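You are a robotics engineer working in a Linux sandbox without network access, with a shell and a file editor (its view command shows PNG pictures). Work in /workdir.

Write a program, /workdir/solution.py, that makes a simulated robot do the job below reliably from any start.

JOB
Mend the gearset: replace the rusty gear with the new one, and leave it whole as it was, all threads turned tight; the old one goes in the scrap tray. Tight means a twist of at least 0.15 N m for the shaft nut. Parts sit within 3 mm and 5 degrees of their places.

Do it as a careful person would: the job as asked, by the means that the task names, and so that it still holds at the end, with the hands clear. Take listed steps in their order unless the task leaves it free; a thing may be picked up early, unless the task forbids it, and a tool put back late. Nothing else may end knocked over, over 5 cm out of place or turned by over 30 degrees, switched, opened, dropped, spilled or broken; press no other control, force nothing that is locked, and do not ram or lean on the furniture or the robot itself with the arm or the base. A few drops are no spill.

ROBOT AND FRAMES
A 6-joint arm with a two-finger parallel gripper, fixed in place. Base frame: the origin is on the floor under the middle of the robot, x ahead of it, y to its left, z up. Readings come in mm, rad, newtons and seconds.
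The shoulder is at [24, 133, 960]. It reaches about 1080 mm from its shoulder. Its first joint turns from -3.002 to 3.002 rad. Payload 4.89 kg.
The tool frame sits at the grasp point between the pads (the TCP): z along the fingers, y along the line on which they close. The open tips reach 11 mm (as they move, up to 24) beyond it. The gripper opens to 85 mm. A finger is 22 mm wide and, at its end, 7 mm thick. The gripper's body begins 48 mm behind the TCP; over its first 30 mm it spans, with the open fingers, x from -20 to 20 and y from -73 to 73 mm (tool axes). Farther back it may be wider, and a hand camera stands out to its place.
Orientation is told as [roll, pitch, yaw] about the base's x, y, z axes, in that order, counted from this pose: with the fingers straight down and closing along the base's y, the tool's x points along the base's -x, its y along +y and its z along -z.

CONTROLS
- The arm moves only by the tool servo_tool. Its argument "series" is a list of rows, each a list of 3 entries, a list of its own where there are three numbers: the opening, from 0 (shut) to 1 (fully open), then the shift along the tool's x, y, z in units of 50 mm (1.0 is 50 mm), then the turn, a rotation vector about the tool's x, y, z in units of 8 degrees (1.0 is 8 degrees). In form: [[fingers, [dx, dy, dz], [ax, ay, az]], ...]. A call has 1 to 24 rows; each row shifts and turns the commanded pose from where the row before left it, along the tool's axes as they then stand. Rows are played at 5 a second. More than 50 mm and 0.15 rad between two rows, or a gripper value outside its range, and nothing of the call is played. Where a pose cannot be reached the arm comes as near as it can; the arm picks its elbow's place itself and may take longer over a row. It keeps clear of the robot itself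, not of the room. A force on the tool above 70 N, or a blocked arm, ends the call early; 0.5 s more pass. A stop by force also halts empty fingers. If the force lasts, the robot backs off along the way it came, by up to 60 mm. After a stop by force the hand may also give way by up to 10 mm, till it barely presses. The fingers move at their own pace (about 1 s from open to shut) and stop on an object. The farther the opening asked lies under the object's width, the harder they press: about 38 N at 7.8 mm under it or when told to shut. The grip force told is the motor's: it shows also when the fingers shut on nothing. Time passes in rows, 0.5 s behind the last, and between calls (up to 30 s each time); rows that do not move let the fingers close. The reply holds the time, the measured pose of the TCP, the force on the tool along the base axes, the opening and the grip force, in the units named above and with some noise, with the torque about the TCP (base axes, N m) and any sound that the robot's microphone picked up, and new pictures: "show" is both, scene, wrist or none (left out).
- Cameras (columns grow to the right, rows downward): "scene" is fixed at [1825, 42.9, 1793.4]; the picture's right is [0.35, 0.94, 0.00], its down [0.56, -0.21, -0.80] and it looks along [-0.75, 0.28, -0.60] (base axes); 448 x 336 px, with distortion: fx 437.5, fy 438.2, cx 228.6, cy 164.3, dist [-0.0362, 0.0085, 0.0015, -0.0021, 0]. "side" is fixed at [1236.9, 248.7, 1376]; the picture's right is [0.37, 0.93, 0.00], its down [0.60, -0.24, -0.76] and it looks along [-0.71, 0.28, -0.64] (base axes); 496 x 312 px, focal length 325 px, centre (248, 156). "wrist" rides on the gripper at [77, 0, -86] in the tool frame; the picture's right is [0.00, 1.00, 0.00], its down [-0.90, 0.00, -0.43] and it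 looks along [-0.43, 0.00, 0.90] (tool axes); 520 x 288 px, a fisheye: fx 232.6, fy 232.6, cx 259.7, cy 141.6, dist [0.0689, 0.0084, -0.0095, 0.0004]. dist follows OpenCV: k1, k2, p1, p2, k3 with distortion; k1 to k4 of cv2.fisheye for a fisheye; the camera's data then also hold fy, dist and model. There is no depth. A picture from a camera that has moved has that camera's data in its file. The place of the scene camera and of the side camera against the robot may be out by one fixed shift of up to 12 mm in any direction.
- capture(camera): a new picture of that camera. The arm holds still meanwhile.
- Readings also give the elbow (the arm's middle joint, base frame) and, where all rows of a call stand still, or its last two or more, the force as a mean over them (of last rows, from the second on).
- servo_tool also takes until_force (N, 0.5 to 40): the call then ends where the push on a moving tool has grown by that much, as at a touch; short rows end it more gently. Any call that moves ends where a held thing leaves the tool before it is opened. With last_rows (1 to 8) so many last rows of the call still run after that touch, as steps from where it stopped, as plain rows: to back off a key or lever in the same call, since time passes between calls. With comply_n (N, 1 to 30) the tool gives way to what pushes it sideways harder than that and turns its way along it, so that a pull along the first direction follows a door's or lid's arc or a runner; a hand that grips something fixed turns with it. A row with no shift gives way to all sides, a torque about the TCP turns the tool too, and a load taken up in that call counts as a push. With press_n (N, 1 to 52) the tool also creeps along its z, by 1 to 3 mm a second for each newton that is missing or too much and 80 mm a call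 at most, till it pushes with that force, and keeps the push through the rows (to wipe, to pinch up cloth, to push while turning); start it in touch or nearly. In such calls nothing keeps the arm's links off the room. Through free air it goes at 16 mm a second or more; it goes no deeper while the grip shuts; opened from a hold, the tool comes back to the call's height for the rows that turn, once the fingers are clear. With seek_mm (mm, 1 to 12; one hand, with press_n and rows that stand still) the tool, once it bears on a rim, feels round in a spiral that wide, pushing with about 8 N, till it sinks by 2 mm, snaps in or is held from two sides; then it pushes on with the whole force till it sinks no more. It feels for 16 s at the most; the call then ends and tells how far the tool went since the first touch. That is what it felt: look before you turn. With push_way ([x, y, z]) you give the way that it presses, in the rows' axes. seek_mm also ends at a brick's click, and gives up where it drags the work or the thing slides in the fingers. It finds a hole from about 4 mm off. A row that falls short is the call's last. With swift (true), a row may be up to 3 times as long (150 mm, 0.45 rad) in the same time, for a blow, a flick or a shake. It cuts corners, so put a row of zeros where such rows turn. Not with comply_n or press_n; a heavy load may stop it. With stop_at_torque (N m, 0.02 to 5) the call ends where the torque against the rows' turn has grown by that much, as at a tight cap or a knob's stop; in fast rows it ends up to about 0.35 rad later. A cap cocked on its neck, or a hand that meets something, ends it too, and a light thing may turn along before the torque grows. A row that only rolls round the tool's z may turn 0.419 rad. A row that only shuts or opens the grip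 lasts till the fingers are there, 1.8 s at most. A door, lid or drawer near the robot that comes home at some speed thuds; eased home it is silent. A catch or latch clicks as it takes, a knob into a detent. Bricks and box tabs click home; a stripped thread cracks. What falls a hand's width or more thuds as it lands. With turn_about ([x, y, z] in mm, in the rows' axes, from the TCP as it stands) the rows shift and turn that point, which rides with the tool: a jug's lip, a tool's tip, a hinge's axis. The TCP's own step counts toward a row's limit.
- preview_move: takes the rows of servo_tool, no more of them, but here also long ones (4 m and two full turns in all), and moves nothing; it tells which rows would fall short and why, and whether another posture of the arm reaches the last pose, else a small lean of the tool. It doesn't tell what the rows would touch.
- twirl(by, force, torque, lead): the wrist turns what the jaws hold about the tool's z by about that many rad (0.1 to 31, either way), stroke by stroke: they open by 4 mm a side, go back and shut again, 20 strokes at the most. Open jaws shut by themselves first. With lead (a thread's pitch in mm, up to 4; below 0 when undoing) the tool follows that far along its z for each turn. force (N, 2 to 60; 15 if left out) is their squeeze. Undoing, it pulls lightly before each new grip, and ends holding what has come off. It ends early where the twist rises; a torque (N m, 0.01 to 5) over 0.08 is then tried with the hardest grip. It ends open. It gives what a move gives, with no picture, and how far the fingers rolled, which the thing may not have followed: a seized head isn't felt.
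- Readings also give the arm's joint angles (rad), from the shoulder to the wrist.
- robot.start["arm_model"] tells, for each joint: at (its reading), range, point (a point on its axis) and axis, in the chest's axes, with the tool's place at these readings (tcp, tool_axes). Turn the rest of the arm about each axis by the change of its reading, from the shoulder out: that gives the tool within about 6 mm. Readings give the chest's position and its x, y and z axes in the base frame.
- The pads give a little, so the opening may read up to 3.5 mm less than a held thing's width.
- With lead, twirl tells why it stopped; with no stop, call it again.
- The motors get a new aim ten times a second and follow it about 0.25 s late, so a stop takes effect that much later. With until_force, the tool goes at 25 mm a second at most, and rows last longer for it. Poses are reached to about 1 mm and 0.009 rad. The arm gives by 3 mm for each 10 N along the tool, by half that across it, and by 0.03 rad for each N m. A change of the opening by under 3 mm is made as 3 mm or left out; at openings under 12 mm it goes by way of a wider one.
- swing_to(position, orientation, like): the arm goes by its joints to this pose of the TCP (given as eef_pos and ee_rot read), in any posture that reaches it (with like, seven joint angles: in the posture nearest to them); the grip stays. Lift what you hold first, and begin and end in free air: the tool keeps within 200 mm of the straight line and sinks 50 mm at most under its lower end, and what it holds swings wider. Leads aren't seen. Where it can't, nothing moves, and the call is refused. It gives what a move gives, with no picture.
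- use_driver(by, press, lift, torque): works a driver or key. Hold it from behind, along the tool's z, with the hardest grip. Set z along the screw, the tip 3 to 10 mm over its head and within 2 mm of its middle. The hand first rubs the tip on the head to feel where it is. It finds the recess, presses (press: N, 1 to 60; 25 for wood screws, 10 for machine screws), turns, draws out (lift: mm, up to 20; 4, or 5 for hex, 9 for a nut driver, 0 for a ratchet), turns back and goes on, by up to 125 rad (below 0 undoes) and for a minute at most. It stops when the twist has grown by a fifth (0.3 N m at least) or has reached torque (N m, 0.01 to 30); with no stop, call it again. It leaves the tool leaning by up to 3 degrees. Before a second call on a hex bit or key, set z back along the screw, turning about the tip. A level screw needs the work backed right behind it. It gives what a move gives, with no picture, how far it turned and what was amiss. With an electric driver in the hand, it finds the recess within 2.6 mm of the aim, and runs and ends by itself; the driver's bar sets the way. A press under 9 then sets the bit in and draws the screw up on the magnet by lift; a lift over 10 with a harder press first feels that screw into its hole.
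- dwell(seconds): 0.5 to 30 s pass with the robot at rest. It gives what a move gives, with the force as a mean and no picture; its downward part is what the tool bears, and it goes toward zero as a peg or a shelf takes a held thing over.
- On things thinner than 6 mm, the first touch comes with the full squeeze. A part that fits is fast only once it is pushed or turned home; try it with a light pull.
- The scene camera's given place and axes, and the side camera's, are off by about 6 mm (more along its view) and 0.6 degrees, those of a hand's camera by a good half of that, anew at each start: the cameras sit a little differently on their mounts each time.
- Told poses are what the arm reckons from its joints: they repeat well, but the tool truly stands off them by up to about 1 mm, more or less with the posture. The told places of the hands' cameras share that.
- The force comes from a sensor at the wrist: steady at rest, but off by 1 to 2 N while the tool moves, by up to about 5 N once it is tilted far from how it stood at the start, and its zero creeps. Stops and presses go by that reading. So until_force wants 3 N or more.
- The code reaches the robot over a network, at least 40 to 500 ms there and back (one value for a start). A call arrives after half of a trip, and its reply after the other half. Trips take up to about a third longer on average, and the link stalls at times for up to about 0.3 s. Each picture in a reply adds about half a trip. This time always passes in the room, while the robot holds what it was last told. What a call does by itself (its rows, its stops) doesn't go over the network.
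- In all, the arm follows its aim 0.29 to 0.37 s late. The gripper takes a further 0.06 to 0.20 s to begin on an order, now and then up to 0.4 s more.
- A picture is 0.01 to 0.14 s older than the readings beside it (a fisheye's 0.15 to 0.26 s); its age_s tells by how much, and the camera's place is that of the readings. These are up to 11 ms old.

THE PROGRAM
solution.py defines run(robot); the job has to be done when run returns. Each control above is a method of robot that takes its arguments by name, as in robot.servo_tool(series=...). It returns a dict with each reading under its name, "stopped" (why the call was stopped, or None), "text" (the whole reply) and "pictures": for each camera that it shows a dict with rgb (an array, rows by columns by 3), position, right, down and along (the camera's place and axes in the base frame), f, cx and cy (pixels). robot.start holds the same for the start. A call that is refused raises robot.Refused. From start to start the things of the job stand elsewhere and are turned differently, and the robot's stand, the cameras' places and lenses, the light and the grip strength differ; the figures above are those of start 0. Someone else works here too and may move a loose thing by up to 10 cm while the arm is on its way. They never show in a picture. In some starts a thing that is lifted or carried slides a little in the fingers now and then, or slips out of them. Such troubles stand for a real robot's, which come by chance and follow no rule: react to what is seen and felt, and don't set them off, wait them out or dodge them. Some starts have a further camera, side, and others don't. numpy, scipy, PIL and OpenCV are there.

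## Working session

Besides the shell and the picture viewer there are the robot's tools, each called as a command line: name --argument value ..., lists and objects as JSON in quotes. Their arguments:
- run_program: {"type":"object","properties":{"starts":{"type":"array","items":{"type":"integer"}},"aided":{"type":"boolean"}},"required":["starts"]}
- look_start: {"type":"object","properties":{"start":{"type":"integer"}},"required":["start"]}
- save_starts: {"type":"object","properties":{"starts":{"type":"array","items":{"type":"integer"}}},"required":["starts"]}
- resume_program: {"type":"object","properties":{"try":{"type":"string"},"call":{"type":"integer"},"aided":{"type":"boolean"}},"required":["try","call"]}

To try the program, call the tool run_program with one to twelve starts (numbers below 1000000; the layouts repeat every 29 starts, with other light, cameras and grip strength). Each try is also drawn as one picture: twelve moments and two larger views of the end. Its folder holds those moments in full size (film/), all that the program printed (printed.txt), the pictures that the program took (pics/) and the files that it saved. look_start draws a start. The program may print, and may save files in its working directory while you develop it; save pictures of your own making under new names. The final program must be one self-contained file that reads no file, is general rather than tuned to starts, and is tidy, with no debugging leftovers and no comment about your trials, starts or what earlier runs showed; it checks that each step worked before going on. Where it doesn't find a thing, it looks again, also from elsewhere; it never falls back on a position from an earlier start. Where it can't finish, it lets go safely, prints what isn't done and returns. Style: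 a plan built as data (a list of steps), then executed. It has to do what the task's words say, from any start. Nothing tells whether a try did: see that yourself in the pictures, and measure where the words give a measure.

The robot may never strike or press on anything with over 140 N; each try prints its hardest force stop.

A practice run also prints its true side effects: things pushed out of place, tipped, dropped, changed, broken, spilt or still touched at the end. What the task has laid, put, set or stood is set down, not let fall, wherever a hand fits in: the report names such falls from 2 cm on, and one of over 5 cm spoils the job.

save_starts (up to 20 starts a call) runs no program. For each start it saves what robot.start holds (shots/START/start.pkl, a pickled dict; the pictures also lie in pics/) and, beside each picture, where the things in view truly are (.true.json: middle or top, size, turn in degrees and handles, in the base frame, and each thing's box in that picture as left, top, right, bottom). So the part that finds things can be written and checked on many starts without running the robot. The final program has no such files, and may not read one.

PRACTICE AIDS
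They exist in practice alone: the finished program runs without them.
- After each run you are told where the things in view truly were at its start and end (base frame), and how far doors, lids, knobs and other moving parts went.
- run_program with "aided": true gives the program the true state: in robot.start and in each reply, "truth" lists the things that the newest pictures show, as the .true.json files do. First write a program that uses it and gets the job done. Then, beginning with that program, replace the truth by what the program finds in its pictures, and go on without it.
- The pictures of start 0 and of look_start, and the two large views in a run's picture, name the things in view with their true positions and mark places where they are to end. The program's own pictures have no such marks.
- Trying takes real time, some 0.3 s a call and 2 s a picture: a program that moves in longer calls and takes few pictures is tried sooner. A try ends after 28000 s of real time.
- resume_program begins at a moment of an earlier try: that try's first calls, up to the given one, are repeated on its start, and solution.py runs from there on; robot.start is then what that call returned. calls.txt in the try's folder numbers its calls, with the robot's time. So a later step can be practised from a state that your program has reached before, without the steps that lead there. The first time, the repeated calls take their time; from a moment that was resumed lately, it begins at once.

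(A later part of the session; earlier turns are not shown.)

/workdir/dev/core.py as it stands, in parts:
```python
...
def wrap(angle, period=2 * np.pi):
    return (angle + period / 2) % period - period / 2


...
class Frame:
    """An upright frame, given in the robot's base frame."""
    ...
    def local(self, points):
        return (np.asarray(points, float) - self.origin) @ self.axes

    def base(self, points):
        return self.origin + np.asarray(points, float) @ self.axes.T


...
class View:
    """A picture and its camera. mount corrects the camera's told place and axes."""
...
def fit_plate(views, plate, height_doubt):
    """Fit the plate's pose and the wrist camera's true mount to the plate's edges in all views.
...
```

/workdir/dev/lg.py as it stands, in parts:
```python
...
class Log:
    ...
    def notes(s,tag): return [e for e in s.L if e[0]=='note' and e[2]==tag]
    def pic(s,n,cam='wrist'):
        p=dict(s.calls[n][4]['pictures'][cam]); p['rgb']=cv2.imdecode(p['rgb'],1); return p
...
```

```bash
cd /workdir/dev && sed -n 1,340p p3_job.py
```

```text
# ---------------------------------------------------------------------------------------------
# Looking around
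# ---------------------------------------------------------------------------------------------

class Scout:
    """Moves the empty hand about, and finds things with its camera."""

    OVERVIEWS = [(0, -170), (0, -30), (-250, -170), (-250, -10), (250, -170), (250, -30)]
    CLOSE_VIEWS = [((0, -45), QUARTER), ((80, -45), QUARTER), ((-80, -45), QUARTER),
                   ((-80, 0), 0.0), ((-80, -60), 0.0), ((0, 45), -QUARTER)]
    SURE, DOUBTFUL = 0.25, 0.15     # qualities of a sighting

    def __init__(self, robot):
        self.robot = robot
        self.arm = Arm(robot)
        self.parts = {name: Part(name, *rest) for name, *rest in PARTS}
        self.bench = Bench(self.parts)
        self.mount = np.zeros(6)
        self.surveyed = False

    def go(self, goal):
        """Travel to a pose by the first way that keeps clear of what stands on the bench."""
        arm = self.arm
        arm.rise(TRAVEL)
        start, end = arm.aim, goal.at(max(goal.place[2], TRAVEL))
        room_of, hand = self.bench.clearance(), hand_points(max(arm.jaws, arm.opening))
        front = [Pose((p.place[0], min(p.place[1], -20.0), p.place[2]), p.yaw, p.lean) for p in (start, end)]
        top = max(HIGH, start.place[2], end.place[2])
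        enough = min(15.0, room_of(start.carries(hand)), room_of(end.carries(hand))) - 3
        for via in ([], front, [start.at(top), end.at(top)]):
            stops = [start, *via, end]
            if all(room_of(pose.carries(hand)) > enough
                   for a, b in zip(stops, stops[1:]) for pose in arm.line(a, b, 15.0)):
                break
        arm.travel(goal, via + [end, end] if goal.place[2] < TRAVEL else via)

    def look(self):
        view = View(self.arm.picture(), self.arm.frame, self.mount)
        view.hide_hand(self.arm.measured(), self.arm.opening)
        return view

    def look_at(self, place, radius, others=()):
        """A picture of what lies within a radius of a place: from above or, where there are other
        views of it already, from a new side."""
        arm = self.arm
        arm.jaws = FULL
        room_of, hand, heights = self.bench.clearance(), hand_points(FULL), self.bench.fixed()
        spread = place + np.vstack([circle(0.7 * min(radius, 30), 4), 0 * UP])
        choices = []
        for yaw, ahead, aside, rise in product(np.radians(np.arange(-180, 181, 30)), (0.12, 0.3, 0.45),
                                               (0.0, 0.4, -0.4, 0.85, -0.85), (0, 45, 100, 180, 260)):
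            way = rot_z(yaw) @ [-ahead, aside, 1.0]
            rays = spread + np.arange(18.0, 200.0, 6.0)[:, None, None] * way
            hidden = (heights[self.bench.cells(rays)] > rays[..., 2]).any(0).mean()
            if others:
                cost = -min(1.0, *(angle_between(way, view.place - place) for view in others))
            else:
                cost = angle_between(way, UP)
            eye = place + (max(142.0, 110 + 2.2 * radius) + rise) * way
            choices.append((cost + hidden + rise / 400 + abs(yaw - arm.aim.yaw) / 40, eye, yaw))
        for _, eye, yaw in sorted(choices, key=lambda choice: choice[0]):
            pose = camera_pose(eye, yaw)
            above = pose.at(max(TRAVEL, pose.place[2]))
            if (arm.reaches(pose) and all(room_of(pose.toward(above, share).carries(hand)) > 14 for share in (0, 0.5, 1))
                    and arm.can_pass([above, pose])):
                self.go(pose)
                view = self.look()
                if not others:
                    self.bench.update(view)
                return view
        raise Trouble("there is no pose to look from")

    def look_around(self, place, radius):
        """Pictures of a place from three sides."""
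        views = []
        for _ in range(3):
            views.append(self.look_at(place, radius, views))
        return views

    def overview(self, x, y):
        """A picture from high up, from as near to this place as the arm gets."""
        arm = self.arm
        arm.jaws = FULL
        pose = camera_pose((x, y, HIGH - CAMERA[2]), QUARTER)
        for _ in range(20):
            if arm.reaches(pose) and arm.can_pass([pose]):
                break
            far = apart(arm.frame.base(pose.place), arm.shoulder)
            pose = Pose(pose.place + np.copysign(15.0, 550 - far) * arm.outward(pose.place), pose.yaw)
        self.go(pose)
        view = self.look()
        self.bench.update(view)
        return view

    def overviews(self):
        return [self.overview(x, y) for x, y in self.OVERVIEWS]

    # The survey --------------------------------------------------------------------------------

    def plate_sightings(self):
        """Pictures in which to search for the gearset: the first ones, then from other places."""
        arm, start = self.arm, self.robot.start["pictures"]
        yield list(start.values())
        for turn in np.radians([0, 45, 90, 45, 0, -45, -90]):
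            arm.travel(Pose(arm.shoulder + rot_z(turn) @ [480.0, 0.0, 140.0], turn))
            yield [arm.picture(camera) for camera in start]

    def survey(self):
        """Find the gearset, the bench's bounds, the scrap tray and the new gear."""
        arm = self.arm
        self.surveyed = False
        arm.use_frame(Frame())
        arm.rise(USUAL_BENCH + HIGH + 10)
        arm.set_jaws(FULL)
        for pictures in self.plate_sightings():
            score, place, yaw = max((find_plate(View(picture, arm.frame), at_height(arm.shoulder, USUAL_BENCH),
                                                1000.0, 5.0, np.radians(np.arange(0, 180, 5)))
                                     for picture in pictures), key=lambda found: found[0])
            if score > 0.45 and self.centre_on_plate(place, yaw):
                break
            arm.use_frame(Frame())
        else:
            raise Unfinished("the gearset was not found")
        rusty_side = self.calibrate()
        for name, _, shaft, _ in PARTS:
            self.parts[name].shaft = shaft * rusty_side
            self.parts[name].mount()
        gear = self.parts["new gear"]
        gear.state, gear.centre = State.UNSURE, None
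        self.surveyed = True
        views = self.overviews()
        self.bench.note_bounds(views)
        self.spot_tray(views)
        gear.centre = next(self.bench.likely_places(views, gear, (0, 0), 600), None)

    def centre_on_plate(self, place, yaw):
        """Look at the supposed plate from above, and take its frame if it is the plate."""
        arm = self.arm
        bearing = np.arctan2(*(place - arm.shoulder)[1::-1])
        arm.use_frame(Frame(place, bearing - QUARTER + wrap(yaw - bearing + QUARTER, np.pi)))
        arm.travel(camera_pose((0.0, -90.0, HIGH - CAMERA[2]), QUARTER))
        view = self.look()
        score, place, yaw = max((find_plate(view, (0.0, 0.0, z), 200.0, 2.5, np.radians(np.arange(-12, 13, 2)))
                                 for z in (-45, -30, -15, 0, 15, 30, 45)), key=lambda found: found[0])
        if score > 0.55:
            arm.use_frame(Frame(arm.frame.base(place), arm.frame.yaw + yaw))
        return score > 0.55

    def calibrate(self):
        """Measure the gearset's frame and the camera's mount. Tells on which side the rust is."""
        arm = self.arm
        self.mount = np.zeros(6)
        views = [self.look()]
        for place, yaw in self.CLOSE_VIEWS:
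            pose = camera_pose(at_height(place, TRAVEL + 20 - CAMERA[2]), yaw)
            if arm.reaches(pose) and arm.can_pass([pose]):
                arm.travel(pose)
                views.append(self.look())
        plate, _, scatter, share = fit_plate(views, np.zeros(4), 30.0)
        if scatter > 0.6 or share < 0.4:
            raise Trouble("the base plate's edges do not fit")
        redness = [np.mean([self.redness(view, plate, side) for view in views]) for side in (-1, 1)]
        side = 1 if redness[1] > redness[0] else -1
        if abs(redness[1] - redness[0]) < 0.05:
            raise Trouble("neither gear looks rusty")

        nut = plate[:3] + rot_z(plate[3]) @ [side * SHAFT_OFFSET, 0.0, STACK_TOP]
        arm.jaws = 0.0
        arm.travel(Pose(nut + [0.0, 0.0, tip_reach(0) + 18], plate[3]))
        if not arm.feel(nut[2] + tip_reach(0) - 18, force=4.0, step=1.5):
            raise Trouble("the nut was not felt where it was seen")
        arm.rest()
        plate[2] = arm.height - tip_reach(0) - STACK_TOP
        arm.rise(plate[2] + TRAVEL, slowly=6)
        arm.travel(arm.aim)
        plate, self.mount, scatter, share = fit_plate(views, plate, 0.01)
        arm.use_frame(Frame(arm.frame.base(plate[:3]), arm.frame.yaw + plate[3]))
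        self.note("calib", frame=(arm.frame.origin, arm.frame.yaw), mount=self.mount, scatter=scatter, share=share, redness=redness)
        return side

    @staticmethod
    def redness(view, plate, side):
        """How red the rim of the lowest gear on one shaft is."""
        rim = np.array([circle(25.0, 48, side * SHAFT_OFFSET) + z * UP for z in (36, 41)])
        rgb, _ = view.sample(plate[:3] + rim @ rot_z(plate[3]).T)
        return float(np.mean(ramp(tones(rgb)[..., 1] - view.bench[1], 0.1, 0.3)))

    # The tray ----------------------------------------------------------------------------------

    def spot_tray(self, views):
        score, place, yaw = max((find_tray(view, view.place, (330, 330)) for view in views), key=lambda found: found[0])
        self.note("tray", score=score, place=place, yaw=yaw)
        if score > 0.55:
            self.bench.tray = Frame(at_height(place, 0.0), yaw)
        return score > 0.55

    def locate_tray(self):
        for _ in range(4):
            last = self.bench.tray
            if last is not None and self.spot_tray([self.look_at(last.origin, 85.0)]):
                if apart(last.origin, self.bench.tray.origin) < 20:
                    return
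            else:
                self.spot_tray(self.overviews())
        raise Unfinished("the scrap tray was not found")

    # Loose parts -------------------------------------------------------------------------------

    def places_to_try(self, part):
        """Where the part may be: first near where it was, then anywhere on the bench."""
        if part.centre is not None:
            last = at_height(part.centre, part.shape.height / 2)
            if part.state is State.UNSURE:
                yield last
            views = self.look_around(last, 80.0)
            self.note("search", name=part.name, centre=last)
            yield from islice(self.bench.likely_places(views, part, last, 150), 3)
            yield last
        views = self.overviews()
        self.note("fullsearch", name=part.name)
        yield from islice(self.bench.likely_places(views, part, (0, 0), 600), 5)

    def inspect(self, part, place):
        """Look closely at a place: how the part lies if it is there, and the views."""
        shape = part.shape
        views = self.look_around(place, shape.radius)
        place = next(self.bench.likely_places(views, part, place, shape.radius + 12), place)
        seen = identify(views, shape, place, self.bench.ground(place))
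        self.note("inspect", name=part.name, place=place, seen=tuple(seen))
        return seen, views

    def search(self, part):
        """The best sighting of the part and its views, or None."""
        found, tried = [], []
        for place in self.places_to_try(part):
            if all(np.linalg.norm(place - other) > 12 for other in tried):
                tried.append(place)
                seen, views = self.inspect(part, place)
                twin = any(other is not part and other.shape is part.shape and other.centre is not None
                           and np.linalg.norm(other.centre - seen.centre) < 8 for other in self.parts.values())
                misses = sum(apart(pose.place, seen.centre) < 10 for pose in part.misses)
                found.append((0.0 if twin else seen.quality * 0.85 ** misses, seen, views))
                if found[-1][0] > self.SURE:
                    break
        found = [entry for entry in found if entry[0] > self.DOUBTFUL]
        return max(found, key=lambda entry: entry[0])[1:] if found else None

    def glance(self, part):
        """A sighting of a part that was left lying flat and its view, or None if it has moved."""
        shape, place = part.shape, at_height(part.centre, self.bench.ground(part.centre))
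        view = self.look_at(place + shape.height / 2 * UP, shape.radius)
        seen = fit_resting([Closeup(view, place + shape.height / 2 * UP, shape)], shape, place)
        self.note("glance", name=part.name, place=place, seen=tuple(seen))
        return (seen, [view]) if seen.quality > self.SURE and apart(seen.centre, place) < 5 else None

    def locate(self, part):
        """Find out where a loose part is and how it lies."""
        shape = part.shape
        found = (part.state is State.FLAT and self.glance(part)) or self.search(part)
        if not found:
            if part.state is State.DROPPED:
                part.mount()
            raise Trouble(f"the {part.name} is nowhere to be seen")
        seen, views = found
        before = heading(part.axes) if part.state is State.FLAT else 0.0
        part.centre, part.axes = seen.centre, seen.axes
        lies_flat = (tilt_of(shape, seen.axes[:, 2]) < 0.01
                     and abs(seen.centre[2] - shape.height / 2 - self.bench.ground(seen.centre)) < 0.1)
        if lies_flat and part.state is not State.DROPPED:
            turn = tooth_angle(views, shape, seen.centre) if shape.kind == "gear" else heading(seen.axes)
            turn = before + wrap(turn - before, 2 * np.pi / shape.fold) if shape.fold else before
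            part.state, part.axes = State.FLAT, rot_z(turn)
        else:
            part.state = State.DROPPED
        self.note("located", name=part.name, centre=part.centre, axes=part.axes, state=part.state.name, quality=seen.quality)


# ---------------------------------------------------------------------------------------------
# The steps
# ---------------------------------------------------------------------------------------------

def righting(shape, bore):
    """For a part held with its bore in this direction of the tool's frame: how far to tip the hand
    so that the part falls flat when let go, and by how much the hand falls short of that."""
    tips = np.radians([0, 10, -15, 20, 30, 40, 50, 60])
    shorts = [max(tilt_of(shape, tipped_pose(UP, 0.0, tip).axes @ bore) - 0.7, 0.0) for tip in tips]
    return tips[np.argmin(shorts)], min(shorts)


class Job(Scout):
    TRIES = 8

    def __init__(self, robot):
        super().__init__(robot)
        self.free_force = np.zeros(3)

    def do(self, action, name):
        """Do one step of the plan, trying again where it goes wrong."""
        part = self.parts.get(name)
        for _ in range(self.TRIES):
            try:
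                return getattr(self, action)(*([part] if part else []))
            except Trouble as trouble:
                self.recover(part, trouble)
        raise Unfinished("it went wrong too often")

    def recover(self, part, trouble):
        """Get the hand empty and clear again."""
        print(f"Trouble: {trouble}.")
        if isinstance(trouble, Slipped) and apart(part.centre, self.seat_pose(part).place) < 4:
            part.mount()
        try:
            if self.arm.held is not None:
                self.lay_aside(self.arm.held)
            elif self.surveyed:
                self.arm.set_jaws(max(self.arm.jaws, min(part.shape.width + 10, self.arm.jaws + 22)) if part else FULL)
                self.arm.rise(TRAVEL, slowly=10)
        except Slipped as more:
            self.recover(part, more)
        except Trouble as more:
            print(f"Trouble: {more}.")

    # Taking hold -------------------------------------------------------------------------------

    def seat_pose(self, part):
        """The tool's pose with the part held on its seat."""
        return Pose((part.shaft * SHAFT_OFFSET, 0.0, part.seat + grip_height(part.shape)))

    def grasps(self, part):
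        """Ways to grip a loose part as it lies: cost, pose and the width between the jaws."""
        shape = part.shape
        lowest = skin(shape, part.centre, part.axes)[:, 2].min()
        if part.state is State.FLAT:
            best, fold, tips = heading(part.axes), shape.fold or 24, [0.0]
        else:
            best, fold, tips = 0.0, 60, np.radians([0, -15, 25])
        for yaw, tip in product(best + 2 * np.pi / fold * np.arange(-fold, fold + 1), tips):
            axes = tipped_pose(UP, yaw, tip).axes
            x, y, z = abs(axes[:, 1] @ part.axes)
```

```bash
cd /workdir/dev && sed -n 340,660p p3_job.py; cat p8_truth.py p9_aid.py lg.py
```

```text
            x, y, z = abs(axes[:, 1] @ part.axes)
            sides = [(y, shape.width, 0.0), (x, 2 * shape.radius, 6.0)] if shape is BRIDGE else [(np.hypot(x, y), shape.width, 0.0)]
            square, width, cost = max(sides + [(z, shape.height, 6.0)])
            depth = part.centre[2] - max(part.centre[2] - 5.5, lowest + shape.bite + 9 * abs(np.sin(tip)))
            pose = tipped_pose(part.centre + (depth / np.cos(tip) - tip_reach(width)) * axes[:, 2], yaw, tip)
            cost += 20 * np.arccos(min(square, 1.0)) + 8 * righting(shape, part.axes[:, 2] @ axes)[1] + 5 * abs(tip)
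            cost += 6 * sum(apart(miss.place, pose.place) < 10 and abs(wrap(miss.yaw - yaw, np.pi)) < 0.4 for miss in part.misses)
            yield cost + 0.5 * abs(yaw - best), pose, width

    def best_grasp(self, part):
        arm = self.arm
        room_of = self.bench.clearance(self.bench.footprint(part))
        choices = []
        for cost, pose, width in self.grasps(part):
            if arm.reaches(pose) and arm.reaches(pose.at(TRAVEL)):
                hand = hand_points(min(width + 14, FULL))
                room = min(room_of(pose.raised(by).carries(hand)) for by in (2, 40, 100))
                choices.append((cost - min(room, 12.0) + 12 * (room < 2), pose, width))
        for _, pose, width in sorted(choices, key=lambda choice: choice[0])[:30]:
            if arm.can_pass([pose.at(TRAVEL), pose]):
                return pose, width
        raise Unfinished(f"the {part.name} is out of reach")

    def close_on(self, part, pose, width):
        """Come down around a part and grip it. Tells whether it is in the hand."""
        arm, z = self.arm, pose.place[2]
        dropped = part.state is State.DROPPED
        arm.jaws = min(width + 14, FULL)
        self.go(pose.at(max(TRAVEL, z + 30)))
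        if arm.feel(z + part.shape.height + 8, step=20.0) or arm.feel(z):
            if not dropped or arm.height > z + 5:
                return False
            arm.rise(arm.height + 1, slowly=1)
        arm.rest()
        self.free_force = arm.force
        return arm.grip(part, width, 10.0 if dropped else 3.5)

    def unscrew(self, nut):
        """Turn the gripped nut till it is off its thread."""
        arm = self.arm
        for _ in range(8):
            end = arm.twirl(by=-31, lead=-PITCH)
            if "come off" in end:
                nut.centre = arm.aim.place - (grip_height(NUT) - NUT.height / 2) * UP
                nut.axes = rot_z(arm.aim.yaw)
                arm.jaws = NUT.width - 9
                return arm.take(nut)
            if "nothing" in end:
                break
        nut.mount()
        raise Trouble(f"the {nut.name} did not come off")

    def pick_up(self, part):
        """Get the part into the hand: off its seat, or from where it was just seen."""
        mounted = part.state is State.MOUNTED
        pose, width = (self.seat_pose(part), part.shape.width) if mounted else self.best_grasp(part)
        self.note("grasp", name=part.name, pose=vars(pose), width=width)
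        if not self.close_on(part, pose, width):
            part.misses += (pose,)
            part.state = State.DROPPED if mounted else part.state
            raise Trouble(f"the fingers did not get hold of the {part.name}")
        if mounted and part.shape is NUT:
            self.unscrew(part)
        part.state = State.UNSURE if part.state is State.DROPPED else State.FLAT
        self.check("gripped", part)

    # Moving a held part ------------------------------------------------------------------------

    def load(self):
        """Points on the held part, in the tool's frame."""
        return skin(self.arm.held.shape, *self.arm.hold)

    def slide(self, z, margin):
        """Slide the held part along its shaft to within a margin of the height z. Where it binds,
        give way to the side and twist it to and fro. Tells whether it got there."""
        arm = self.arm
        way = np.sign(z - arm.height)
        swings = [0.0] if arm.held.shape is BRIDGE else [0.0, 0.3, -0.3, 0.3, 0.0]
        idle = 0
        while arm.feel(z, force=8.0, step=2.5) and abs(z - arm.height) > margin:
            arm.rest()
            before = arm.height
            aside = np.clip(0.15 * (arm.force - self.free_force), -1.0, 1.0)
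            place = at_height(arm.aim.place + aside, before + 4.0 * way)
            stops = [arm.aim] + [Pose(place, arm.aim.yaw + swing, arm.aim.lean) for swing in swings]
            arm.play([pose for a, b in zip(stops, stops[1:]) for pose in arm.line(a, b, 1.5)] + stops[-1:] * 3)
            self.note("bound", name=arm.held.name, before=before, after=arm.height, aside=aside, force=arm.force)
            idle += way * (arm.height - before) < 1.0
            arm.play([arm.aim.at(arm.height)] * 2)
            if idle > 3:
                return False
        return True

    def lift_out(self):
        """Where the held part may be on a shaft, slide it up till it is above the shafts."""
        arm = self.arm
        part, start, points = arm.held, arm.height, arm.aim.carries(self.load())
        way = SHAFT_TOP + 3 - points[:, 2].min()
        near = min(apart(point, (x, 0)) for point in points for x in (-SHAFT_OFFSET, SHAFT_OFFSET)) < SHAFT_RADIUS + 8
        if near and way > 2 and not self.slide(start + way, 1.5):
            self.slide(start, 1.5)
            arm.release(14)
            part.mount()
            raise Trouble(f"the {part.name} sticks on its shaft")

    def carry(self, goal):
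        """Take the held part to just above a pose, never higher than it has to be."""
        arm, bench = self.arm, self.bench
        self.lift_out()
        floor = bench.widened(np.maximum(bench.fixed() + 12, LOOSE_TOP + 8), 8)
        body = np.vstack([hand_points(arm.opening), self.load()])
        stops = [arm.aim.at(0.0)] + arm.line(arm.aim.at(0.0), goal.at(0.0), 12.0)
        needs = np.array([(floor[bench.cells(points)] - points[:, 2]).max()
                          for points in (stop.carries(body) for stop in stops)])
        count = np.arange(len(stops))
        path = [stop.at(z) for stop, z in zip(stops, (needs - 16.0 * abs(count - count[:, None])).max(1))]
        arm.rise(path[0].place[2], slowly=9)
        self.follow(path)

    def follow(self, path):
        self.arm.travel(path[-1], path[1:-1])

    def resting_pose(self, spot, yaw, lean):
        """The pose in which the held part, or a fingertip, touches the ground at a spot."""
        turned = Pose(0 * UP, yaw, lean)
        lowest = turned.carries(np.vstack([hand_points(self.arm.opening), self.load()]))[:, 2].min()
        return Pose(spot - at_height(turned.carries(self.arm.hold[0]), lowest), yaw, lean)

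    def set_down(self, pose, gap):
        """Lower the held part till it rests, and let go. Tells whether it came to rest about
        where the pose says; if not, it is still held."""
        arm, z = self.arm, pose.place[2]
        self.carry(pose)
        touched = arm.feel(z + 14, step=20.0) or arm.feel(z - 10, force=4.0, step=2.0)
        self.note("down", name=arm.held.name, touched=touched, short=arm.height - z, pose=vars(pose))
        if not touched or arm.height > z + 10:
            return False
        arm.release(gap)
        arm.rise(TRAVEL, slowly=6)
        return True

    def parking_pose(self, part):
        """Where and how to set the held part down, so that it comes to lie flat and clear."""
        arm = self.arm
        tip, _ = righting(part.shape, arm.hold[1][:, 2])
        room_of, hand = self.bench.clearance(), hand_points(min(arm.opening + 12, FULL))
        for spot in islice(self.bench.free_spots(part.shape), 80):
            if tip > 0.4:
                outward = np.arctan2(*arm.outward(spot)[1::-1])
                yaws = [outward - QUARTER, outward + QUARTER]
            elif part.shape is BRIDGE:
                yaws = [wrap(-heading(DOWN @ arm.hold[1]), np.pi)]
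            else:
                yaws = np.radians([0, 30, -30, 60, 90])
            for yaw in yaws:
                pose = self.resting_pose(spot, yaw, tipped_pose(spot, yaw, tip).lean)
                if (arm.reaches(pose) and all(room_of(pose.raised(by).carries(hand)) > 8 for by in (2, 40, 100))
                        and arm.can_pass([pose.at(TRAVEL), pose])):
                    return spot, pose
        raise Unfinished(f"there is no free spot for the {part.name}")

    def lay_aside(self, part):
        """Set the held part down on a free spot of the bench."""
        for _ in range(4):
            spot, pose = self.parking_pose(part)
            if self.set_down(pose, 12):
                for other in self.parts.values():
                    if other is not part and other.centre is not None and apart(other.centre, spot) < 20:
                        other.state, other.centre = State.UNSURE, None
                return
            self.bench.busy |= self.bench.disc(spot, part.shape.radius + 10)
        raise Unfinished(f"the {part.name} finds no rest on the bench")

    def tray_pose(self):
        """How to set the held gear down in the tray; the hand leans out where the tray is far."""
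        arm, tray = self.arm, self.bench.tray
        room_of = self.bench.clearance(self.bench.disc(tray.origin, 100))
        hand = hand_points(arm.opening + 6)
        outward = arm.outward(tray.origin)
        choices = []
        for lean, turn in product(np.radians(np.arange(0, 31, 5)), (-1, 0, 1, 2)):
            pose = self.resting_pose(at_height(tray.origin, TRAY_FLOOR), tray.yaw + QUARTER * turn,
                                     lean * np.cross(outward, UP)[:2])
            if arm.reaches(pose) and arm.reaches(pose.at(TRAVEL)):
                room = min(room_of(pose.raised(by).carries(hand)) for by in (2, 40, 100))
                choices.append((20 * lean + 4 * (turn % 2 == 0) + abs(pose.yaw - 1) - min(room, 15), pose))
        for _, pose in sorted(choices, key=lambda choice: choice[0]):
            if arm.can_pass([pose.at(TRAVEL), pose]):
                return pose
        raise Unfinished("the scrap tray is out of reach")

    # Fitting a part ----------------------------------------------------------------------------

    def thread_on(self, part, margin):
        """Fetch the part and lower it over its shaft, to within a margin of its seat."""
        arm = self.arm
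        self.lay_out(part)
        self.pick_up(part)
        pose = self.seat_pose(part)
        self.carry(pose)
        self.free_force = arm.force
        self.check("over shaft", part)
        tip = SHAFT_TOP + grip_height(part.shape)
        stopped = arm.feel(tip + 5, force=8.0, step=10.0)
        if part.shape is NUT:
            good = not stopped and arm.feel(pose.place[2], force=6.0, step=2.0) and arm.height < pose.place[2] + margin
        else:
            good = not (stopped or arm.feel(tip - 6, force=6.0, step=2.0)) and self.slide(pose.place[2] - 3, margin + 3)
        arm.rest()
        self.note("short", name=part.name, short=arm.height - pose.place[2])
        if not good:
            raise Trouble(f"the {part.name} stopped {arm.height - pose.place[2]:.1f} mm above its seat")

    def feel_top(self, part):
        """Touch the part on its shaft with the fingertips. Tells how far above its seat it is."""
        arm = self.arm
        opening = {NUT: 0.0, BRIDGE: 0.0, BEARING: 21.0}.get(part.shape, 25.0)
        top = part.seat + part.shape.height + tip_reach(opening)
        arm.rise(top + 12, slowly=6)
        arm.set_jaws(opening)
        if not arm.feel(top - 4, force=4.0, step=1.5):
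            raise Trouble(f"the {part.name} is not felt on its seat")
        arm.rest()
        self.note("top", name=part.name, short=arm.height - top)
        return arm.height - top

    def turn_tight(self, nut):
        """Turn the nut between the fingers till it is tight, and feel whether it is down."""
        arm = self.arm
        for _ in range(6):
            end = arm.twirl(by=31, lead=PITCH, torque=NUT_TORQUE)
            self.note("twirl", end=end, short=arm.height - self.seat_pose(nut).place[2])
            if "nothing" in end or "torque asked" in end:
                break
        nut.mount()
        nut.axes = rot_z(arm.aim.yaw)
        if "torque asked" not in end:
            raise Trouble(f"the {nut.name} did not get tight")
        arm.set_jaws(NUT.width + 12)
        if abs(self.feel_top(nut)) > 1.5:
            raise Trouble(f"the {nut.name} is tight but not down")
        arm.rise(TRAVEL, slowly=6)

    # The steps of the plan ---------------------------------------------------------------------

    def lay_out(self, part):
        """Get the part to lie flat on the bench, from wherever it is."""
        for _ in range(6):
            if part.state is State.MOUNTED:
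                self.overview(*self.OVERVIEWS[0])
            else:
                self.locate(part)
                if part.state is State.FLAT:
                    return
            self.pick_up(part)
            self.lay_aside(part)
        raise Trouble(f"the {part.name} does not come to lie flat")

    def scrap(self, part):
        for _ in range(4):
            self.locate_tray()
            if part.state is not State.MOUNTED:
                self.locate(part)
                if self.bench.in_tray(part.centre) and part.centre[2] < TRAY[2] - 5:
                    return
                if part.state is not State.FLAT:
                    self.lay_out(part)
            self.pick_up(part)
            if not self.set_down(self.tray_pose(), 6):
                break
        raise Trouble(f"the {part.name} did not get into the tray")

    def put_on(self, part):
        arm = self.arm
        self.thread_on(part, 6.0 if part.shape is BEARING else 2.0)
        arm.release(10)
        part.mount()
        short = self.feel_top(part)
        for force in (48.0, 52.0):
            if short > 1.2 or (part.shape is BEARING and force < 50):
                arm.press(force)
                short = self.feel_top(part)
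        if abs(short) > 1.5:
            raise Trouble(f"the {part.name} stays {short:.1f} mm above its seat")
        arm.rise(TRAVEL, slowly=5)

    def screw_on(self, nut):
        self.thread_on(nut, 12.0)
        self.turn_tight(nut)

    def tighten(self, nut):
        """Try the nut's twist once more; one that will not tighten is fitted afresh."""
        arm, pose = self.arm, self.seat_pose(nut)
        if nut.state is not State.MOUNTED:
            return self.screw_on(nut)
        arm.jaws = NUT.width + 14
        self.go(Pose(at_height(pose.place, TRAVEL), wrap(heading(nut.axes), np.pi / 3)))
        if arm.feel(pose.place[2] + 0.5):
            raise Trouble(f"something is in the fingers' way at the {nut.name}")
        self.turn_tight(nut)

    def withdraw(self):
        self.overview(*self.OVERVIEWS[0])

    def note(self, *a, **k):
        pass

    def check(self, *a):
        pass


def run(robot):
    job = Job(robot)
    for number, (action, name) in enumerate(PLAN):
        try:
            job.note("step", action=action, name=name)
            job.do(action, name)
        except (Unfinished, robot.Refused) as reason:
            print(f"Stopped at '{action} {name or ''}': {reason}")
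            return
    print("The gearset is mended.")
TRUE = {'first nut': 'shaft nut', 'second nut': 'shaft nut', 'first bearing': 'ball bearing', 'second bearing': 'ball bearing', 'synchro ring': 'brass synchro ring'}
DROPS = 8
_Job2 = Job
class Job(_Job2):
    rng = None
    drops = 0
    def true(self, name):
        return [(self.arm.frame.local(t['centre']), t) for t in self.robot.truth if t['name'] == TRUE.get(name, name)]
    def follow(self, path):
        arm = self.arm
        if self.rng is None: self.rng = np.random.default_rng(int(self.robot.start['pictures']['wrist']['rgb'].sum()))
        r = self.rng; part = arm.held
        p = 0.12 if part.state is State.UNSURE else {'nut': 0.6, 'bearing': 0.45, 'bridge': 0.4}.get(part.shape.kind, 0.3)
        if self.drops >= DROPS or r.random() > p: return _Job2.follow(self, path)
        self.drops += 1
        i = int(r.integers(0, len(path)))
        a = r.uniform(0, 2 * np.pi); lean = r.choice([0, 0.2, 0.45]) * np.array([np.cos(a), np.sin(a)])
        up = r.uniform(0, 8) + 40 * np.linalg.norm(lean)
        arm.travel(path[i].raised(up), path[1:i])
        q = Pose(path[i].raised(up).place, path[i].yaw, path[i].lean + lean)
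        arm.travel(q)
        self.note('drop', name=part.name, at=q.place, lean=lean)
        arm.give_up(); part.state = State.DROPPED
        arm.jaws = arm.opening + 15
        j = min(i + 2, len(path) - 1)
        arm.play(arm.line(q, Pose(at_height(path[j].place, q.place[2]), q.yaw, q.lean), 8.0) + [Pose(at_height(path[j].place, q.place[2]), q.yaw, q.lean)] * 2)
        raise Slipped(f'dropped {part.name}')
    def mine(self, part):
        c = self.true(part.name)
        for o in self.parts.values():
            if o is not part and o.shape is part.shape and o.centre is not None:
                c = [x for x in c if np.linalg.norm(x[0] - o.centre) > 6]
        return c
    def search(self, part):
        found = _Job2.search(self, part)
        if found:
            c = [x for x in self.mine(part) if np.linalg.norm(x[0] - found[0].centre) < 5]
            if c:
                t = c[0][1]; tilt = np.degrees(angle_between(found[0].axes[:, 2], UP))
                bad = abs(tilt - t['tilt']) > 15 and (part.shape is NUT or abs(180 - tilt - t['tilt']) > 15)
                print(' ', 'POSTURE' if bad else 'seen', self.robot.n, part.name, c[0][0].round(), t['tilt'], round(tilt), 'q%.2f' % found[0].quality)
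                return found
        c = self.mine(part)
        for xy in self.OVERVIEWS:
            if c: break
            self.overview(*xy); c = self.mine(part)
        if not c: raise Unfinished('lost ' + part.name)
        print('  WRONG', self.robot.n, part.name, found and (found[0].centre.round(), round(float(found[0].quality), 2)), 'true', c[0][0].round(), c[0][1]['tilt'])
        return self.inspect(part, c[0][0])

# ======================= development only =======================
import pickle, traceback
LOG = []
class Spy:
    def __init__(s, r):
        s._r = r; s.start = r.start; s.Refused = r.Refused; s.n = 0; s.truth = r.start.get('truth', []); s.keep('start', {}, r.start)
    def keep(s, name, k, r):
        r = dict(r)
        if name not in ('capture', 'start'): r.pop('truth', None)
        if r.get('pictures'):
            r['pictures'] = {c: {**p, 'rgb': cv2.imencode('.png', p['rgb'])[1]} for c, p in r['pictures'].items()}
        LOG.append(('call', s.n, name, k, r))
    def __getattr__(s, name):
        def f(**k):
            r = getattr(s._r, name)(**k); s.n += 1; s.keep(name, k, r); s.truth = r.get('truth', []) if name == 'capture' else s.truth; return r
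        return f
_Job = Job
class Job(_Job):
    def note(self, tag, **k):
        LOG.append(('note', self.robot.n, tag, k, self.arm.reply.get('t')))
    def look(self):
        v = _Job.look(self)
        self.note('look', pose=vars(self.arm.measured()), opening=self.arm.opening, held=self.arm.held and self.arm.held.name)
        return v
    def recover(self, part, trouble):
        self.note('trouble', text=str(trouble), name=part and part.name)
        _Job.recover(self, part, trouble)
#AID
_run = run
def run(robot):
    try:
        _run(Spy(robot))
    except Exception:
        traceback.print_exc(); print(traceback.format_exc()[-900:])
    finally:
        pickle.dump(LOG, open('log.pkl', 'wb'))
import pickle,sys,glob,numpy as np,cv2
from core import *
TRUE = {'first nut': 'shaft nut', 'second nut': 'shaft nut', 'first bearing': 'ball bearing', 'second bearing': 'ball bearing', 'synchro ring': 'brass synchro ring'}
np.set_printoptions(precision=1,suppress=True,linewidth=220)
def short(k,v):
    if k=='seen': return '%s tilt%.0f q%.2f'%(v[0],np.degrees(np.arccos(np.clip(v[1][2,2],-1,1))),v[2])
    if k=='pose': return '%s yaw%.0f lean%s'%(v['place'],np.degrees(v['yaw']),np.degrees(v['lean']).round())
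    if k=='axes': return 'bore%s'%(v[:,2].round(2)*10)
    return '%.2f'%v if isinstance(v,float) else str(v)[:90]
def fmt(e): return '%d t%.0f %s '%(e[1],e[4] or 0,e[2])+' '.join(k+'='+short(k,v) for k,v in e[3].items())
class Log:
    def __init__(s,run):
        s.dir=glob.glob(f'/workdir/runs/*{run}')[-1] if '/' not in run else run
        s.L=pickle.load(open(s.dir+'/log.pkl','rb'))
        s.calls={e[1]:e for e in s.L if e[0]=='call'}
        c=[e for e in s.L if e[0]=='note' and e[2]=='calib']
        s.F=Frame(*c[-1][3]['frame']) if c else Frame(); s.mount=c[-1][3]['mount'] if c else np.zeros(6); s.calib=c[-1][3] if c else None
        s.looks={e[1]:e[3] for e in s.L if e[0]=='note' and e[2]=='look'}
    def notes(s,tag): return [e for e in s.L if e[0]=='note' and e[2]==tag]
    def pic(s,n,cam='wrist'):
        p=dict(s.calls[n][4]['pictures'][cam]); p['rgb']=cv2.imdecode(p['rgb'],1); return p
    def pose(s,n):
        p=s.looks[n]['pose']; return Pose(p['place'],p['yaw'],p['lean'])
    def view(s,n):
        v=View(s.pic(n),s.F,s.mount); l=s.looks[n]
        v.hide_hand(s.pose(n),l['opening']); return v
    def true(s,n,name):
        return [(s.F.local(t['centre']),wrap(np.radians(t['yaw'])-s.F.yaw),t['tilt']) for t in s.calls[n][4].get('truth',[]) if t['name']==TRUE.get(name,name)]
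    def show(s,a,b,name=None):
        for e in s.L:
            if not a<=e[1]<=b: continue
            if e[0]=='note':
                if e[2]!='look': print('   #',fmt(e))
                continue
            _,n,f,k,r=e
            if f=='capture': print(n,'capture',[(p,round(np.degrees(y)),t) for p,y,t in s.true(n,name)] if name else ''); continue
            if f=='preview_move': print(n,'preview',r['text'][:100]); continue
            o={x:y for x,y in k.items() if x not in('series','show')}
            heard=[l for l in r['text'].split('\n') if l.startswith('heard')]
            print(n,f[:5],len(k.get('series',[])),o or '','t%.0f'%r['t'],s.F.local(r['eef_pos']),np.round(np.degrees(np.array(r['ee_rot'])-[0,0,s.F.yaw]),1),'F',np.array(r.get('mean force',r['force']))@s.F.axes,'op',r['opening'],r['grip_force'],(r['stopped'] or '')[:70],*heard,
               *([(p,round(np.degrees(y)),t) for p,y,t in s.true(n,name)] if name else []))
    def montage(s,ns,out='../v/a.png',cols=4,scale=.9,crop=None):
        ims=[]
        for n in ns:
            im=s.pic(n)['rgb'][...,::-1]
            if crop: im=im[crop[1]:crop[3],crop[0]:crop[2]]
            im=cv2.resize(np.ascontiguousarray(im),None,fx=scale,fy=scale,interpolation=cv2.INTER_CUBIC); cv2.putText(im,str(n),(3,14),0,.5,(0,255,255)); ims.append(im)
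        tile(ims,out,cols)
def tile(ims,out,cols):
    h=max(i.shape[0] for i in ims);w=max(i.shape[1] for i in ims)
    M=np.zeros((h*((len(ims)+cols-1)//cols),w*cols,3),np.uint8)
    for i,im in enumerate(ims): M[i//cols*h:i//cols*h+im.shape[0],i%cols*w:i%cols*w+im.shape[1]]=im
    cv2.imwrite(out,M)
if __name__=='__main__':
    g=Log(sys.argv[1])
    if len(sys.argv)==2:
        for e in g.L:
            if e[0]=='note' and e[2] not in('look','check','locate','search'): print(fmt(e))
    else: g.show(int(sys.argv[2]),int(sys.argv[3]),sys.argv[4] if len(sys.argv)>4 else None)
```

```bash
cd /workdir/dev && ls ../runs | tail -20 && python3 lg.py 018_start64 0 32 | cut -c1-200 && python3 lg.py 018_start59 | tail -22 | cut -c1-220
```

```text
015_start51
015_start52
015_start53
015_start54
015_start55
016_start44
017_start56
017_start57
018_start58
018_start59
018_start60
018_start61
018_start62
018_start63
018_start64
018_start65
018_start66
018_start67
018_start68
018_start86
0 start 0  t0 [-284.8 -145.8  347. ] [-0.1  0.1  0. ] F [0.1 0.2 0. ] op 85.1 0.1 
   # 0 t0 step action=survey name=None
1 servo 3  t1 [-284.6 -145.9  347.1] [-0.1  0.1  0. ] F [-0. -0.  0.] op 85.1 0.0 
2 servo 15  t6 [-24.4  12.7 321.7] [-0.1  0.1 89.9] F [-0.3 -0.2  0.1] op 85.1 0.0 
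3 capture 
4 capture 
5 preview every row is in reach
6 servo 7  t10 [  9.   34.9 152.1] [ 0.1 -0.3 89.9] F [-0.  -0.1  0.2] op 85.1 0.1 
7 capture 
8 preview every row is in reach
9 servo 5  t12 [ 88.8  34.3 152.2] [ 0.1  0.  89.6] F [-0.3 -0.2 -0.1] op 85.1 0.1 
10 capture 
11 preview every row is in reach
12 servo 7  t14 [-71.6  34.9 152.1] [ 0.2 -0.1 90. ] F [ 0.3 -0.1  0. ] op 85.1 0.1 
13 capture 
14 preview every row is in reach
15 servo 15  t19 [  5.6   2.8 152.3] [0.1 0.1 0.1] F [-0.2 -0.   0.1] op 85.1 0.1 
16 capture 
17 preview every row is in reach
18 servo 5  t21 [  5.2 -57.  152.5] [-0.2  0.2 -0. ] F [-0.1 -0.2  0.3] op 85.1 0.1 
19 capture 
20 preview every row is in reach
21 servo 15  t25 [  8.9 -29.1 152.4] [ -0.1  -0.1 -89.9] F [-0.1 -0.7  0.1] op 85.1 0.2 
22 capture 
23 servo 15  t30 [-24.5   0.2 145.5] [ 0.  -0.1 -0.1] F [ 0.1 -0.2  0.3] op 0.0 30.4 
24 servo 24 {'until_force': 4.0} t34 [-24.8   0.  127.2] [ 0.  -0.1 -0.1] F [-0.3 -0.3  1.1] op 0.0 30.0 stopped in row 16: the force on the tool changed by as much as was ask
25 servo 3  t35 [-24.8   0.  127.2] [ 0.  -0.1 -0.1] F [-0.2 -0.2  0.8] op 0.0 29.6 
26 servo 3  t37 [-24.6   0.  145.5] [ 0.  -0.1 -0.1] F [ 0.   0.1 -1. ] op 0.0 30.6 
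27 servo 4  t38 [-24.7  -0.1 146.3] [ 0.  -0.1 -0.4] F [-0.1 -0.3 -0.2] op 0.0 31.2 
   # 27 t38 calib frame=(array([538.8, 539.7, 718.5]), np.float64(0.0024057349196175332)) mount=[ 2.8 -2.4  0.1 -0.   0.   0. ] scatter=0.14 share=0.43 redness=[np.float64(0.41160895356110166), np.flo
28 preview every row is in reach
29 servo 15  t44 [  0.2 -92.2 319.3] [-0.1 -0.1 90.3] F [-0.2  0.  -0.3] op 85.1 0.1 
30 servo 4  t45 [ -0.2 -93.  319.8] [ 0.1  0.2 90. ] F [-0.1  0.   0. ] op 85.1 0.0 
31 capture 
32 preview every row is in reach
61 t84 located name=new gear centre=[-324.5  -92.7    8. ] axes=bore[ 0.  0. 10.] state=FLAT quality=0.28
61 t84 step action=lay_out name=first nut
67 t96 grasp name=first nut pose=[-25.   0. 118.] yaw0 lean[0. 0.] width=19.60
82 t299 down name=first nut touched=True short=3.34 pose=[   0.1 -127.9   28.1] yaw0 lean[-0.  0.]
87 t306 glance name=first nut place=[  -0. -128.    0.] seen=[   1.6 -128.8    6.5] tilt0 q0.52
87 t306 located name=first nut centre=[   1.6 -128.8    6.5] axes=bore[ 0.  0. 10.] state=FLAT quality=0.52
87 t306 step action=lay_out name=second nut
91 t312 grasp name=second nut pose=[ 25.   0. 118.] yaw0 lean[0. 0.] width=19.60
105 t513 down name=second nut touched=True short=-0.30 pose=[ -57.8 -110.1   28.1] yaw0 lean[-0.  0.]
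110 t520 glance name=second nut place=[ -57.9 -110.     0. ] seen=[ -57.  -110.6    6.5] tilt0 q0.53
110 t520 located name=second nut centre=[ -57.  -110.6    6.5] axes=bore[ 0.  0. 10.] state=FLAT quality=0.53
110 t520 step action=lay_out name=bridge plate
115 t528 grasp name=bridge plate pose=[  0.    0.  107.2] yaw0 lean[0. 0.] width=22.00
125 t548 drop name=bridge plate at=[ 74.6 -99.7  71.5] lean=[ 0. -0.]
126 t550 trouble text=dropped bridge plate name=bridge plate
149 t583 inspect name=bridge plate place=[ 74.  -66.    4.5] seen=[ 74.2 -80.7   4.5] tilt0 q0.39
149 t583 located name=bridge plate centre=[ 74.2 -80.7   4.5] axes=bore[ 0.  0. 10.] state=DROPPED quality=0.39
150 t583 grasp name=bridge plate pose=[ 80.4 -80.7  27.7] yaw180 lean[ 0. 15.] width=22.00
165 t625 down name=bridge plate touched=False short=-8.75 pose=[-142.7 -130.    43.6] yaw0 lean[-0.  0.]
172 t641 down name=bridge plate touched=False short=-9.05 pose=[ 177.3 -128.    43.6] yaw0 lean[-0.  0.]
179 t658 down name=bridge plate touched=False short=-9.35 pose=[-180.7  -34.    43.6] yaw0 lean[-0.  0.]
184 t668 down name=bridge plate touched=False short=-9.25 pose=[-296.7   -2.    43.6] yaw0 lean[-0.  0.]
```

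```bash
cd /workdir/dev && python3 lg.py 018_start59 126 166 "bridge plate" | grep -v preview | cut -c1-230 | tail -28; cat > cal1.py <<'E'
from lg import *
import sys
for run in sys.argv[1:]:
    g=Log(run)
    n_end=g.notes('calib')[0][1]
    ns=[n for n in g.looks if n<=n_end]
    F0=g.F
    # truth of base plate
    t=[x for x in g.calls[0][4]['truth'] if 'plate' in x['name'] or 'housing' in x['name']]
    print(run,ns,F0.origin,F0.yaw,g.calib['share'],[(x['name'],x['centre'],x['yaw']) for x in t][:3])
E
python3 cal1.py 018_start64 018_start59 018_start86
```

```text
138 capture [(array([ 73.5, -81.1,   4.2]), 0, 180)]
   # 138 t567 search name=bridge plate centre=[ 74.7 -99.9   4.5]
140 servo 12  t571 [100.7 -24.6 115.9] [-0.1  0.2 60. ] F [-1.   0.5 -0.8] op 85.2 0.0 
141 capture [(array([ 73.5, -81.1,   4.2]), 0, 180)]
143 servo 3  t573 [100.3 -24.8 145.4] [-0.1  0.2 60.1] F [-0.2 -0.4 -1.5] op 85.2 0.0 
144 servo 17  t577 [147.1  81.7 116.1] [  0.1  -0.1 -29.7] F [ 0.  -0.5 -0.8] op 85.2 0.0 
145 capture [(array([ 73.5, -81.1,   4.2]), 0, 180)]
147 servo 3  t578 [147.   81.6 145.7] [  0.2  -0.1 -29.7] F [-0.9 -0.1 -1. ] op 85.2 0.0 
148 servo 17  t583 [ 225.3 -144.5  116.4] [  -0.1    0.3 -119.9] F [-0.2  0.3 -0.1] op 85.2 0.1 
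149 capture [(array([ 73.5, -81.1,   4.2]), 0, 180)]
   # 149 t583 inspect name=bridge plate place=[ 74.  -66.    4.5] seen=[ 74.2 -80.7   4.5] tilt0 q0.39
   # 149 t583 located name=bridge plate centre=[ 74.2 -80.7   4.5] axes=bore[ 0.  0. 10.] state=DROPPED quality=0.39
   # 150 t583 grasp name=bridge plate pose=[ 80.4 -80.7  27.7] yaw180 lean[ 0. 15.] width=22.00
151 servo 3  t589 [ 225.4 -144.6  145.8] [   0.    -0.1 -119.8] F [-0.8 -0.3 -1.6] op 36.4 0.0 
152 servo 24  t594 [ 138.4 -106.4  148.2] [ 7.7  4.7 59.4] F [ 0.2 -0.4 -1.6] op 36.4 0.0 
153 servo 19  t599 [ 79.7 -81.4 145.7] [   0.2  -14.9 -179.7] F [-0.6 -0.9 -1.4] op 36.4 0.1 
154 servo 4  t600 [ 80.4 -80.6 146. ] [ -0.1 -15.  179.9] F [-0.5 -0.5 -1.5] op 36.4 0.1 
155 servo 6 {'until_force': 5.0} t605 [ 80.8 -80.7  44.7] [ -0.1 -15.  179.9] F [-0.4  0.1 -0.4] op 36.4 0.0 
156 servo 5 {'until_force': 5.0} t607 [ 80.8 -80.3  31.7] [ -0.1 -15.  180. ] F [-1.4 -0.9 -0.1] op 36.4 0.0 stopped in row 5: the force on the tool changed by as much as was aske
157 servo 2  t608 [ 80.8 -80.3  32.6] [ -0.1 -15.  179.9] F [-1.2 -0.5 -0.8] op 36.4 0.1 
158 servo 3  t609 [ 80.8 -80.3  32.6] [ -0.1 -15.  179.9] F [-1.1 -0.5 -0.9] op 36.4 0.0 
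159 servo 3  t611 [ 80.8 -80.3  32.6] [  0.  -15.  179.9] F [-1.1 -0.4 -0.8] op 22.0 41.8 
161 servo 5  t613 [ 80.6 -80.3  70.5] [  0.  -15.  179.9] F [-0.8 -0.8 -2.9] op 22.0 42.1 
162 servo 24  t619 [-133.7 -127.3   82.1] [0.3 0.8 7.5] F [-0.3  0.2 -2.3] op 22.0 42.3 
163 servo 4  t620 [-142.4 -129.3   81.5] [-0.3  0.   0.3] F [-0.4 -0.2 -2.4] op 22.0 42.0 
164 servo 2 {'until_force': 5.0} t622 [-142.3 -129.4   57.6] [-0.3  0.   0.3] F [-0.5 -0.6 -1.5] op 22.0 41.9 
165 servo 12 {'until_force': 4.0} t625 [-142.6 -129.5   34.8] [-0.3 -0.2  0.3] F [-0.8  0.3  0.9] op 22.0 42.4 
   # 165 t625 down name=bridge plate touched=False short=-8.75 pose=[-142.7 -130.    43.6] yaw0 lean[-0.  0.]
018_start64 [3, 4, 7, 10, 13, 16, 19, 22] [538.8 539.7 718.5] 0.0024057349196175332 0.4348214285714286 [('bridge plate', [540.0, 540.0, 805.0], 0.0)]
018_start59 [4, 5, 9, 12, 15, 18, 21, 24] [490.5 440.1 719.8] -0.0004547390871353027 0.8660714285714286 [('bridge plate', [490.0, 440.0, 805.0], 0.0)]
018_start86 [4, 5, 8, 12, 15, 18, 21, 24] [590.5 589.5 719.7] -0.0010100535507169377 0.8357142857142857 [('bridge plate', [590.0, 590.0, 805.0], 0.0)]
```

```bash
cd /workdir/dev && cat > cal1.py <<'E'
from lg import *
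import sys,time
np.set_printoptions(precision=2,suppress=True,linewidth=220)
for run in sys.argv[1:]:
    g=Log(run)
    n_end=g.notes('calib')[0][1]
    ns=[n for n in g.looks if n<=n_end][-7:]
    t=[x for x in g.calls[0][4]['truth'] if 'bridge' in x['name']][0]
    T=Frame([*t['centre'][:2],720.],g.F.yaw+wrap(np.radians(t['yaw'])-g.F.yaw,np.pi))
    print(run,'used',T.local(g.F.origin),g.calib['share'])
    for off in ([0,0,0],[3,-3,-15],[-3,4,15],[5,5,-30]):
        F=Frame(T.base(off),T.yaw+0.01)
        views=[]
        for n in ns:
            v=View(g.pic(n),F); v.usable[int(v.usable.shape[0]*.8):]=0; views.append(v)
        t0=time.time()
        p,m,sc,sh=fit_plate(views,np.zeros(4),30.)
        print('  ',off,T.local(F.base(p[:3])),round(p[3]+.01,4),m[:3],m[3:]*1000,round(sc,2),round(sh,2),round(time.time()-t0,1))
E
python3 cal1.py 018_start64 018_start59 018_start86 018_start61
```

```text
018_start64 used [-1.19 -0.35 -1.5 ] 0.4348214285714286
   [0, 0, 0] [-1.19 -0.3   0.53] 0.002 [ 4.28 -1.01 -3.19] [-7.78  5.16  7.06] 0.18 0.92 0.5
   [3, -3, -15] [-1.19 -0.3   0.14] 0.002 [ 4.28 -1.21 -2.84] [-7.89  5.19  7.05] 0.18 0.92 0.7
   [-3, 4, 15] [-1.19 -0.3   0.88] 0.002 [ 4.29 -0.87 -3.53] [-7.84  5.15  7.04] 0.18 0.92 0.7
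   [5, 5, -30] [-1.19 -0.3  -0.  ] 0.002 [ 4.27 -1.26 -2.69] [-7.81  5.21  7.04] 0.18 0.92 0.6
018_start59 used [ 0.54  0.12 -0.2 ] 0.8660714285714286
   [0, 0, 0] [ 0.56  0.1  -4.96] -0.0006 [-0.25 -1.46  1.85] [-1.11 -3.84 -1.01] 0.12 0.93 0.7
   [3, -3, -15] [ 0.56  0.11 -5.52] -0.0006 [-0.25 -1.72  2.36] [-1.18 -3.81 -1.  ] 0.13 0.93 0.6
   [-3, 4, 15] [ 0.56  0.1  -4.7 ] -0.0006 [-0.26 -1.35  1.61] [-1.13 -3.8  -0.98] 0.12 0.93 0.6
   [5, 5, -30] [ 0.56  0.1  -5.65] -0.0006 [-0.26 -1.78  2.47] [-1.21 -3.81 -0.98] 0.13 0.93 0.6
018_start86 used [ 0.53 -0.48 -0.3 ] 0.8357142857142857
   [0, 0, 0] [ 0.55 -0.49  1.99] -0.001 [1.09 2.92 0.54] [2.3  4.2  7.09] 0.17 0.89 0.5
   [3, -3, -15] [ 0.55 -0.49  1.74] -0.001 [1.08 2.83 0.76] [2.35 4.24 7.1 ] 0.17 0.89 0.5
   [-3, 4, 15] [ 0.55 -0.49  2.18] -0.001 [1.1  2.99 0.37] [2.25 4.19 7.08] 0.16 0.89 0.7
   [5, 5, -30] [ 0.55 -0.49  1.55] -0.0009 [1.1  2.76 0.92] [2.4  4.19 7.07] 0.17 0.89 0.8
018_start61 used [ 0.61 -0.39  0.6 ] 0.8044642857142857
   [0, 0, 0] [ 0.62 -0.4   2.18] -0.001 [1.28 2.7  1.41] [-6.14 -4.16  0.06] 0.23 0.86 0.4
   [3, -3, -15] [ 0.62 -0.4   1.84] -0.001 [1.3  2.58 1.73] [-6.04 -4.22  0.07] 0.23 0.86 0.5
   [-3, 4, 15] [ 0.62 -0.4   2.53] -0.0009 [1.27 2.88 1.09] [-6.07 -4.13  0.09] 0.23 0.86 0.6
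   [5, 5, -30] [ 0.62 -0.4   1.71] -0.001 [1.28 2.58 1.84] [-5.83 -4.16  0.1 ] 0.22 0.85 0.6
```

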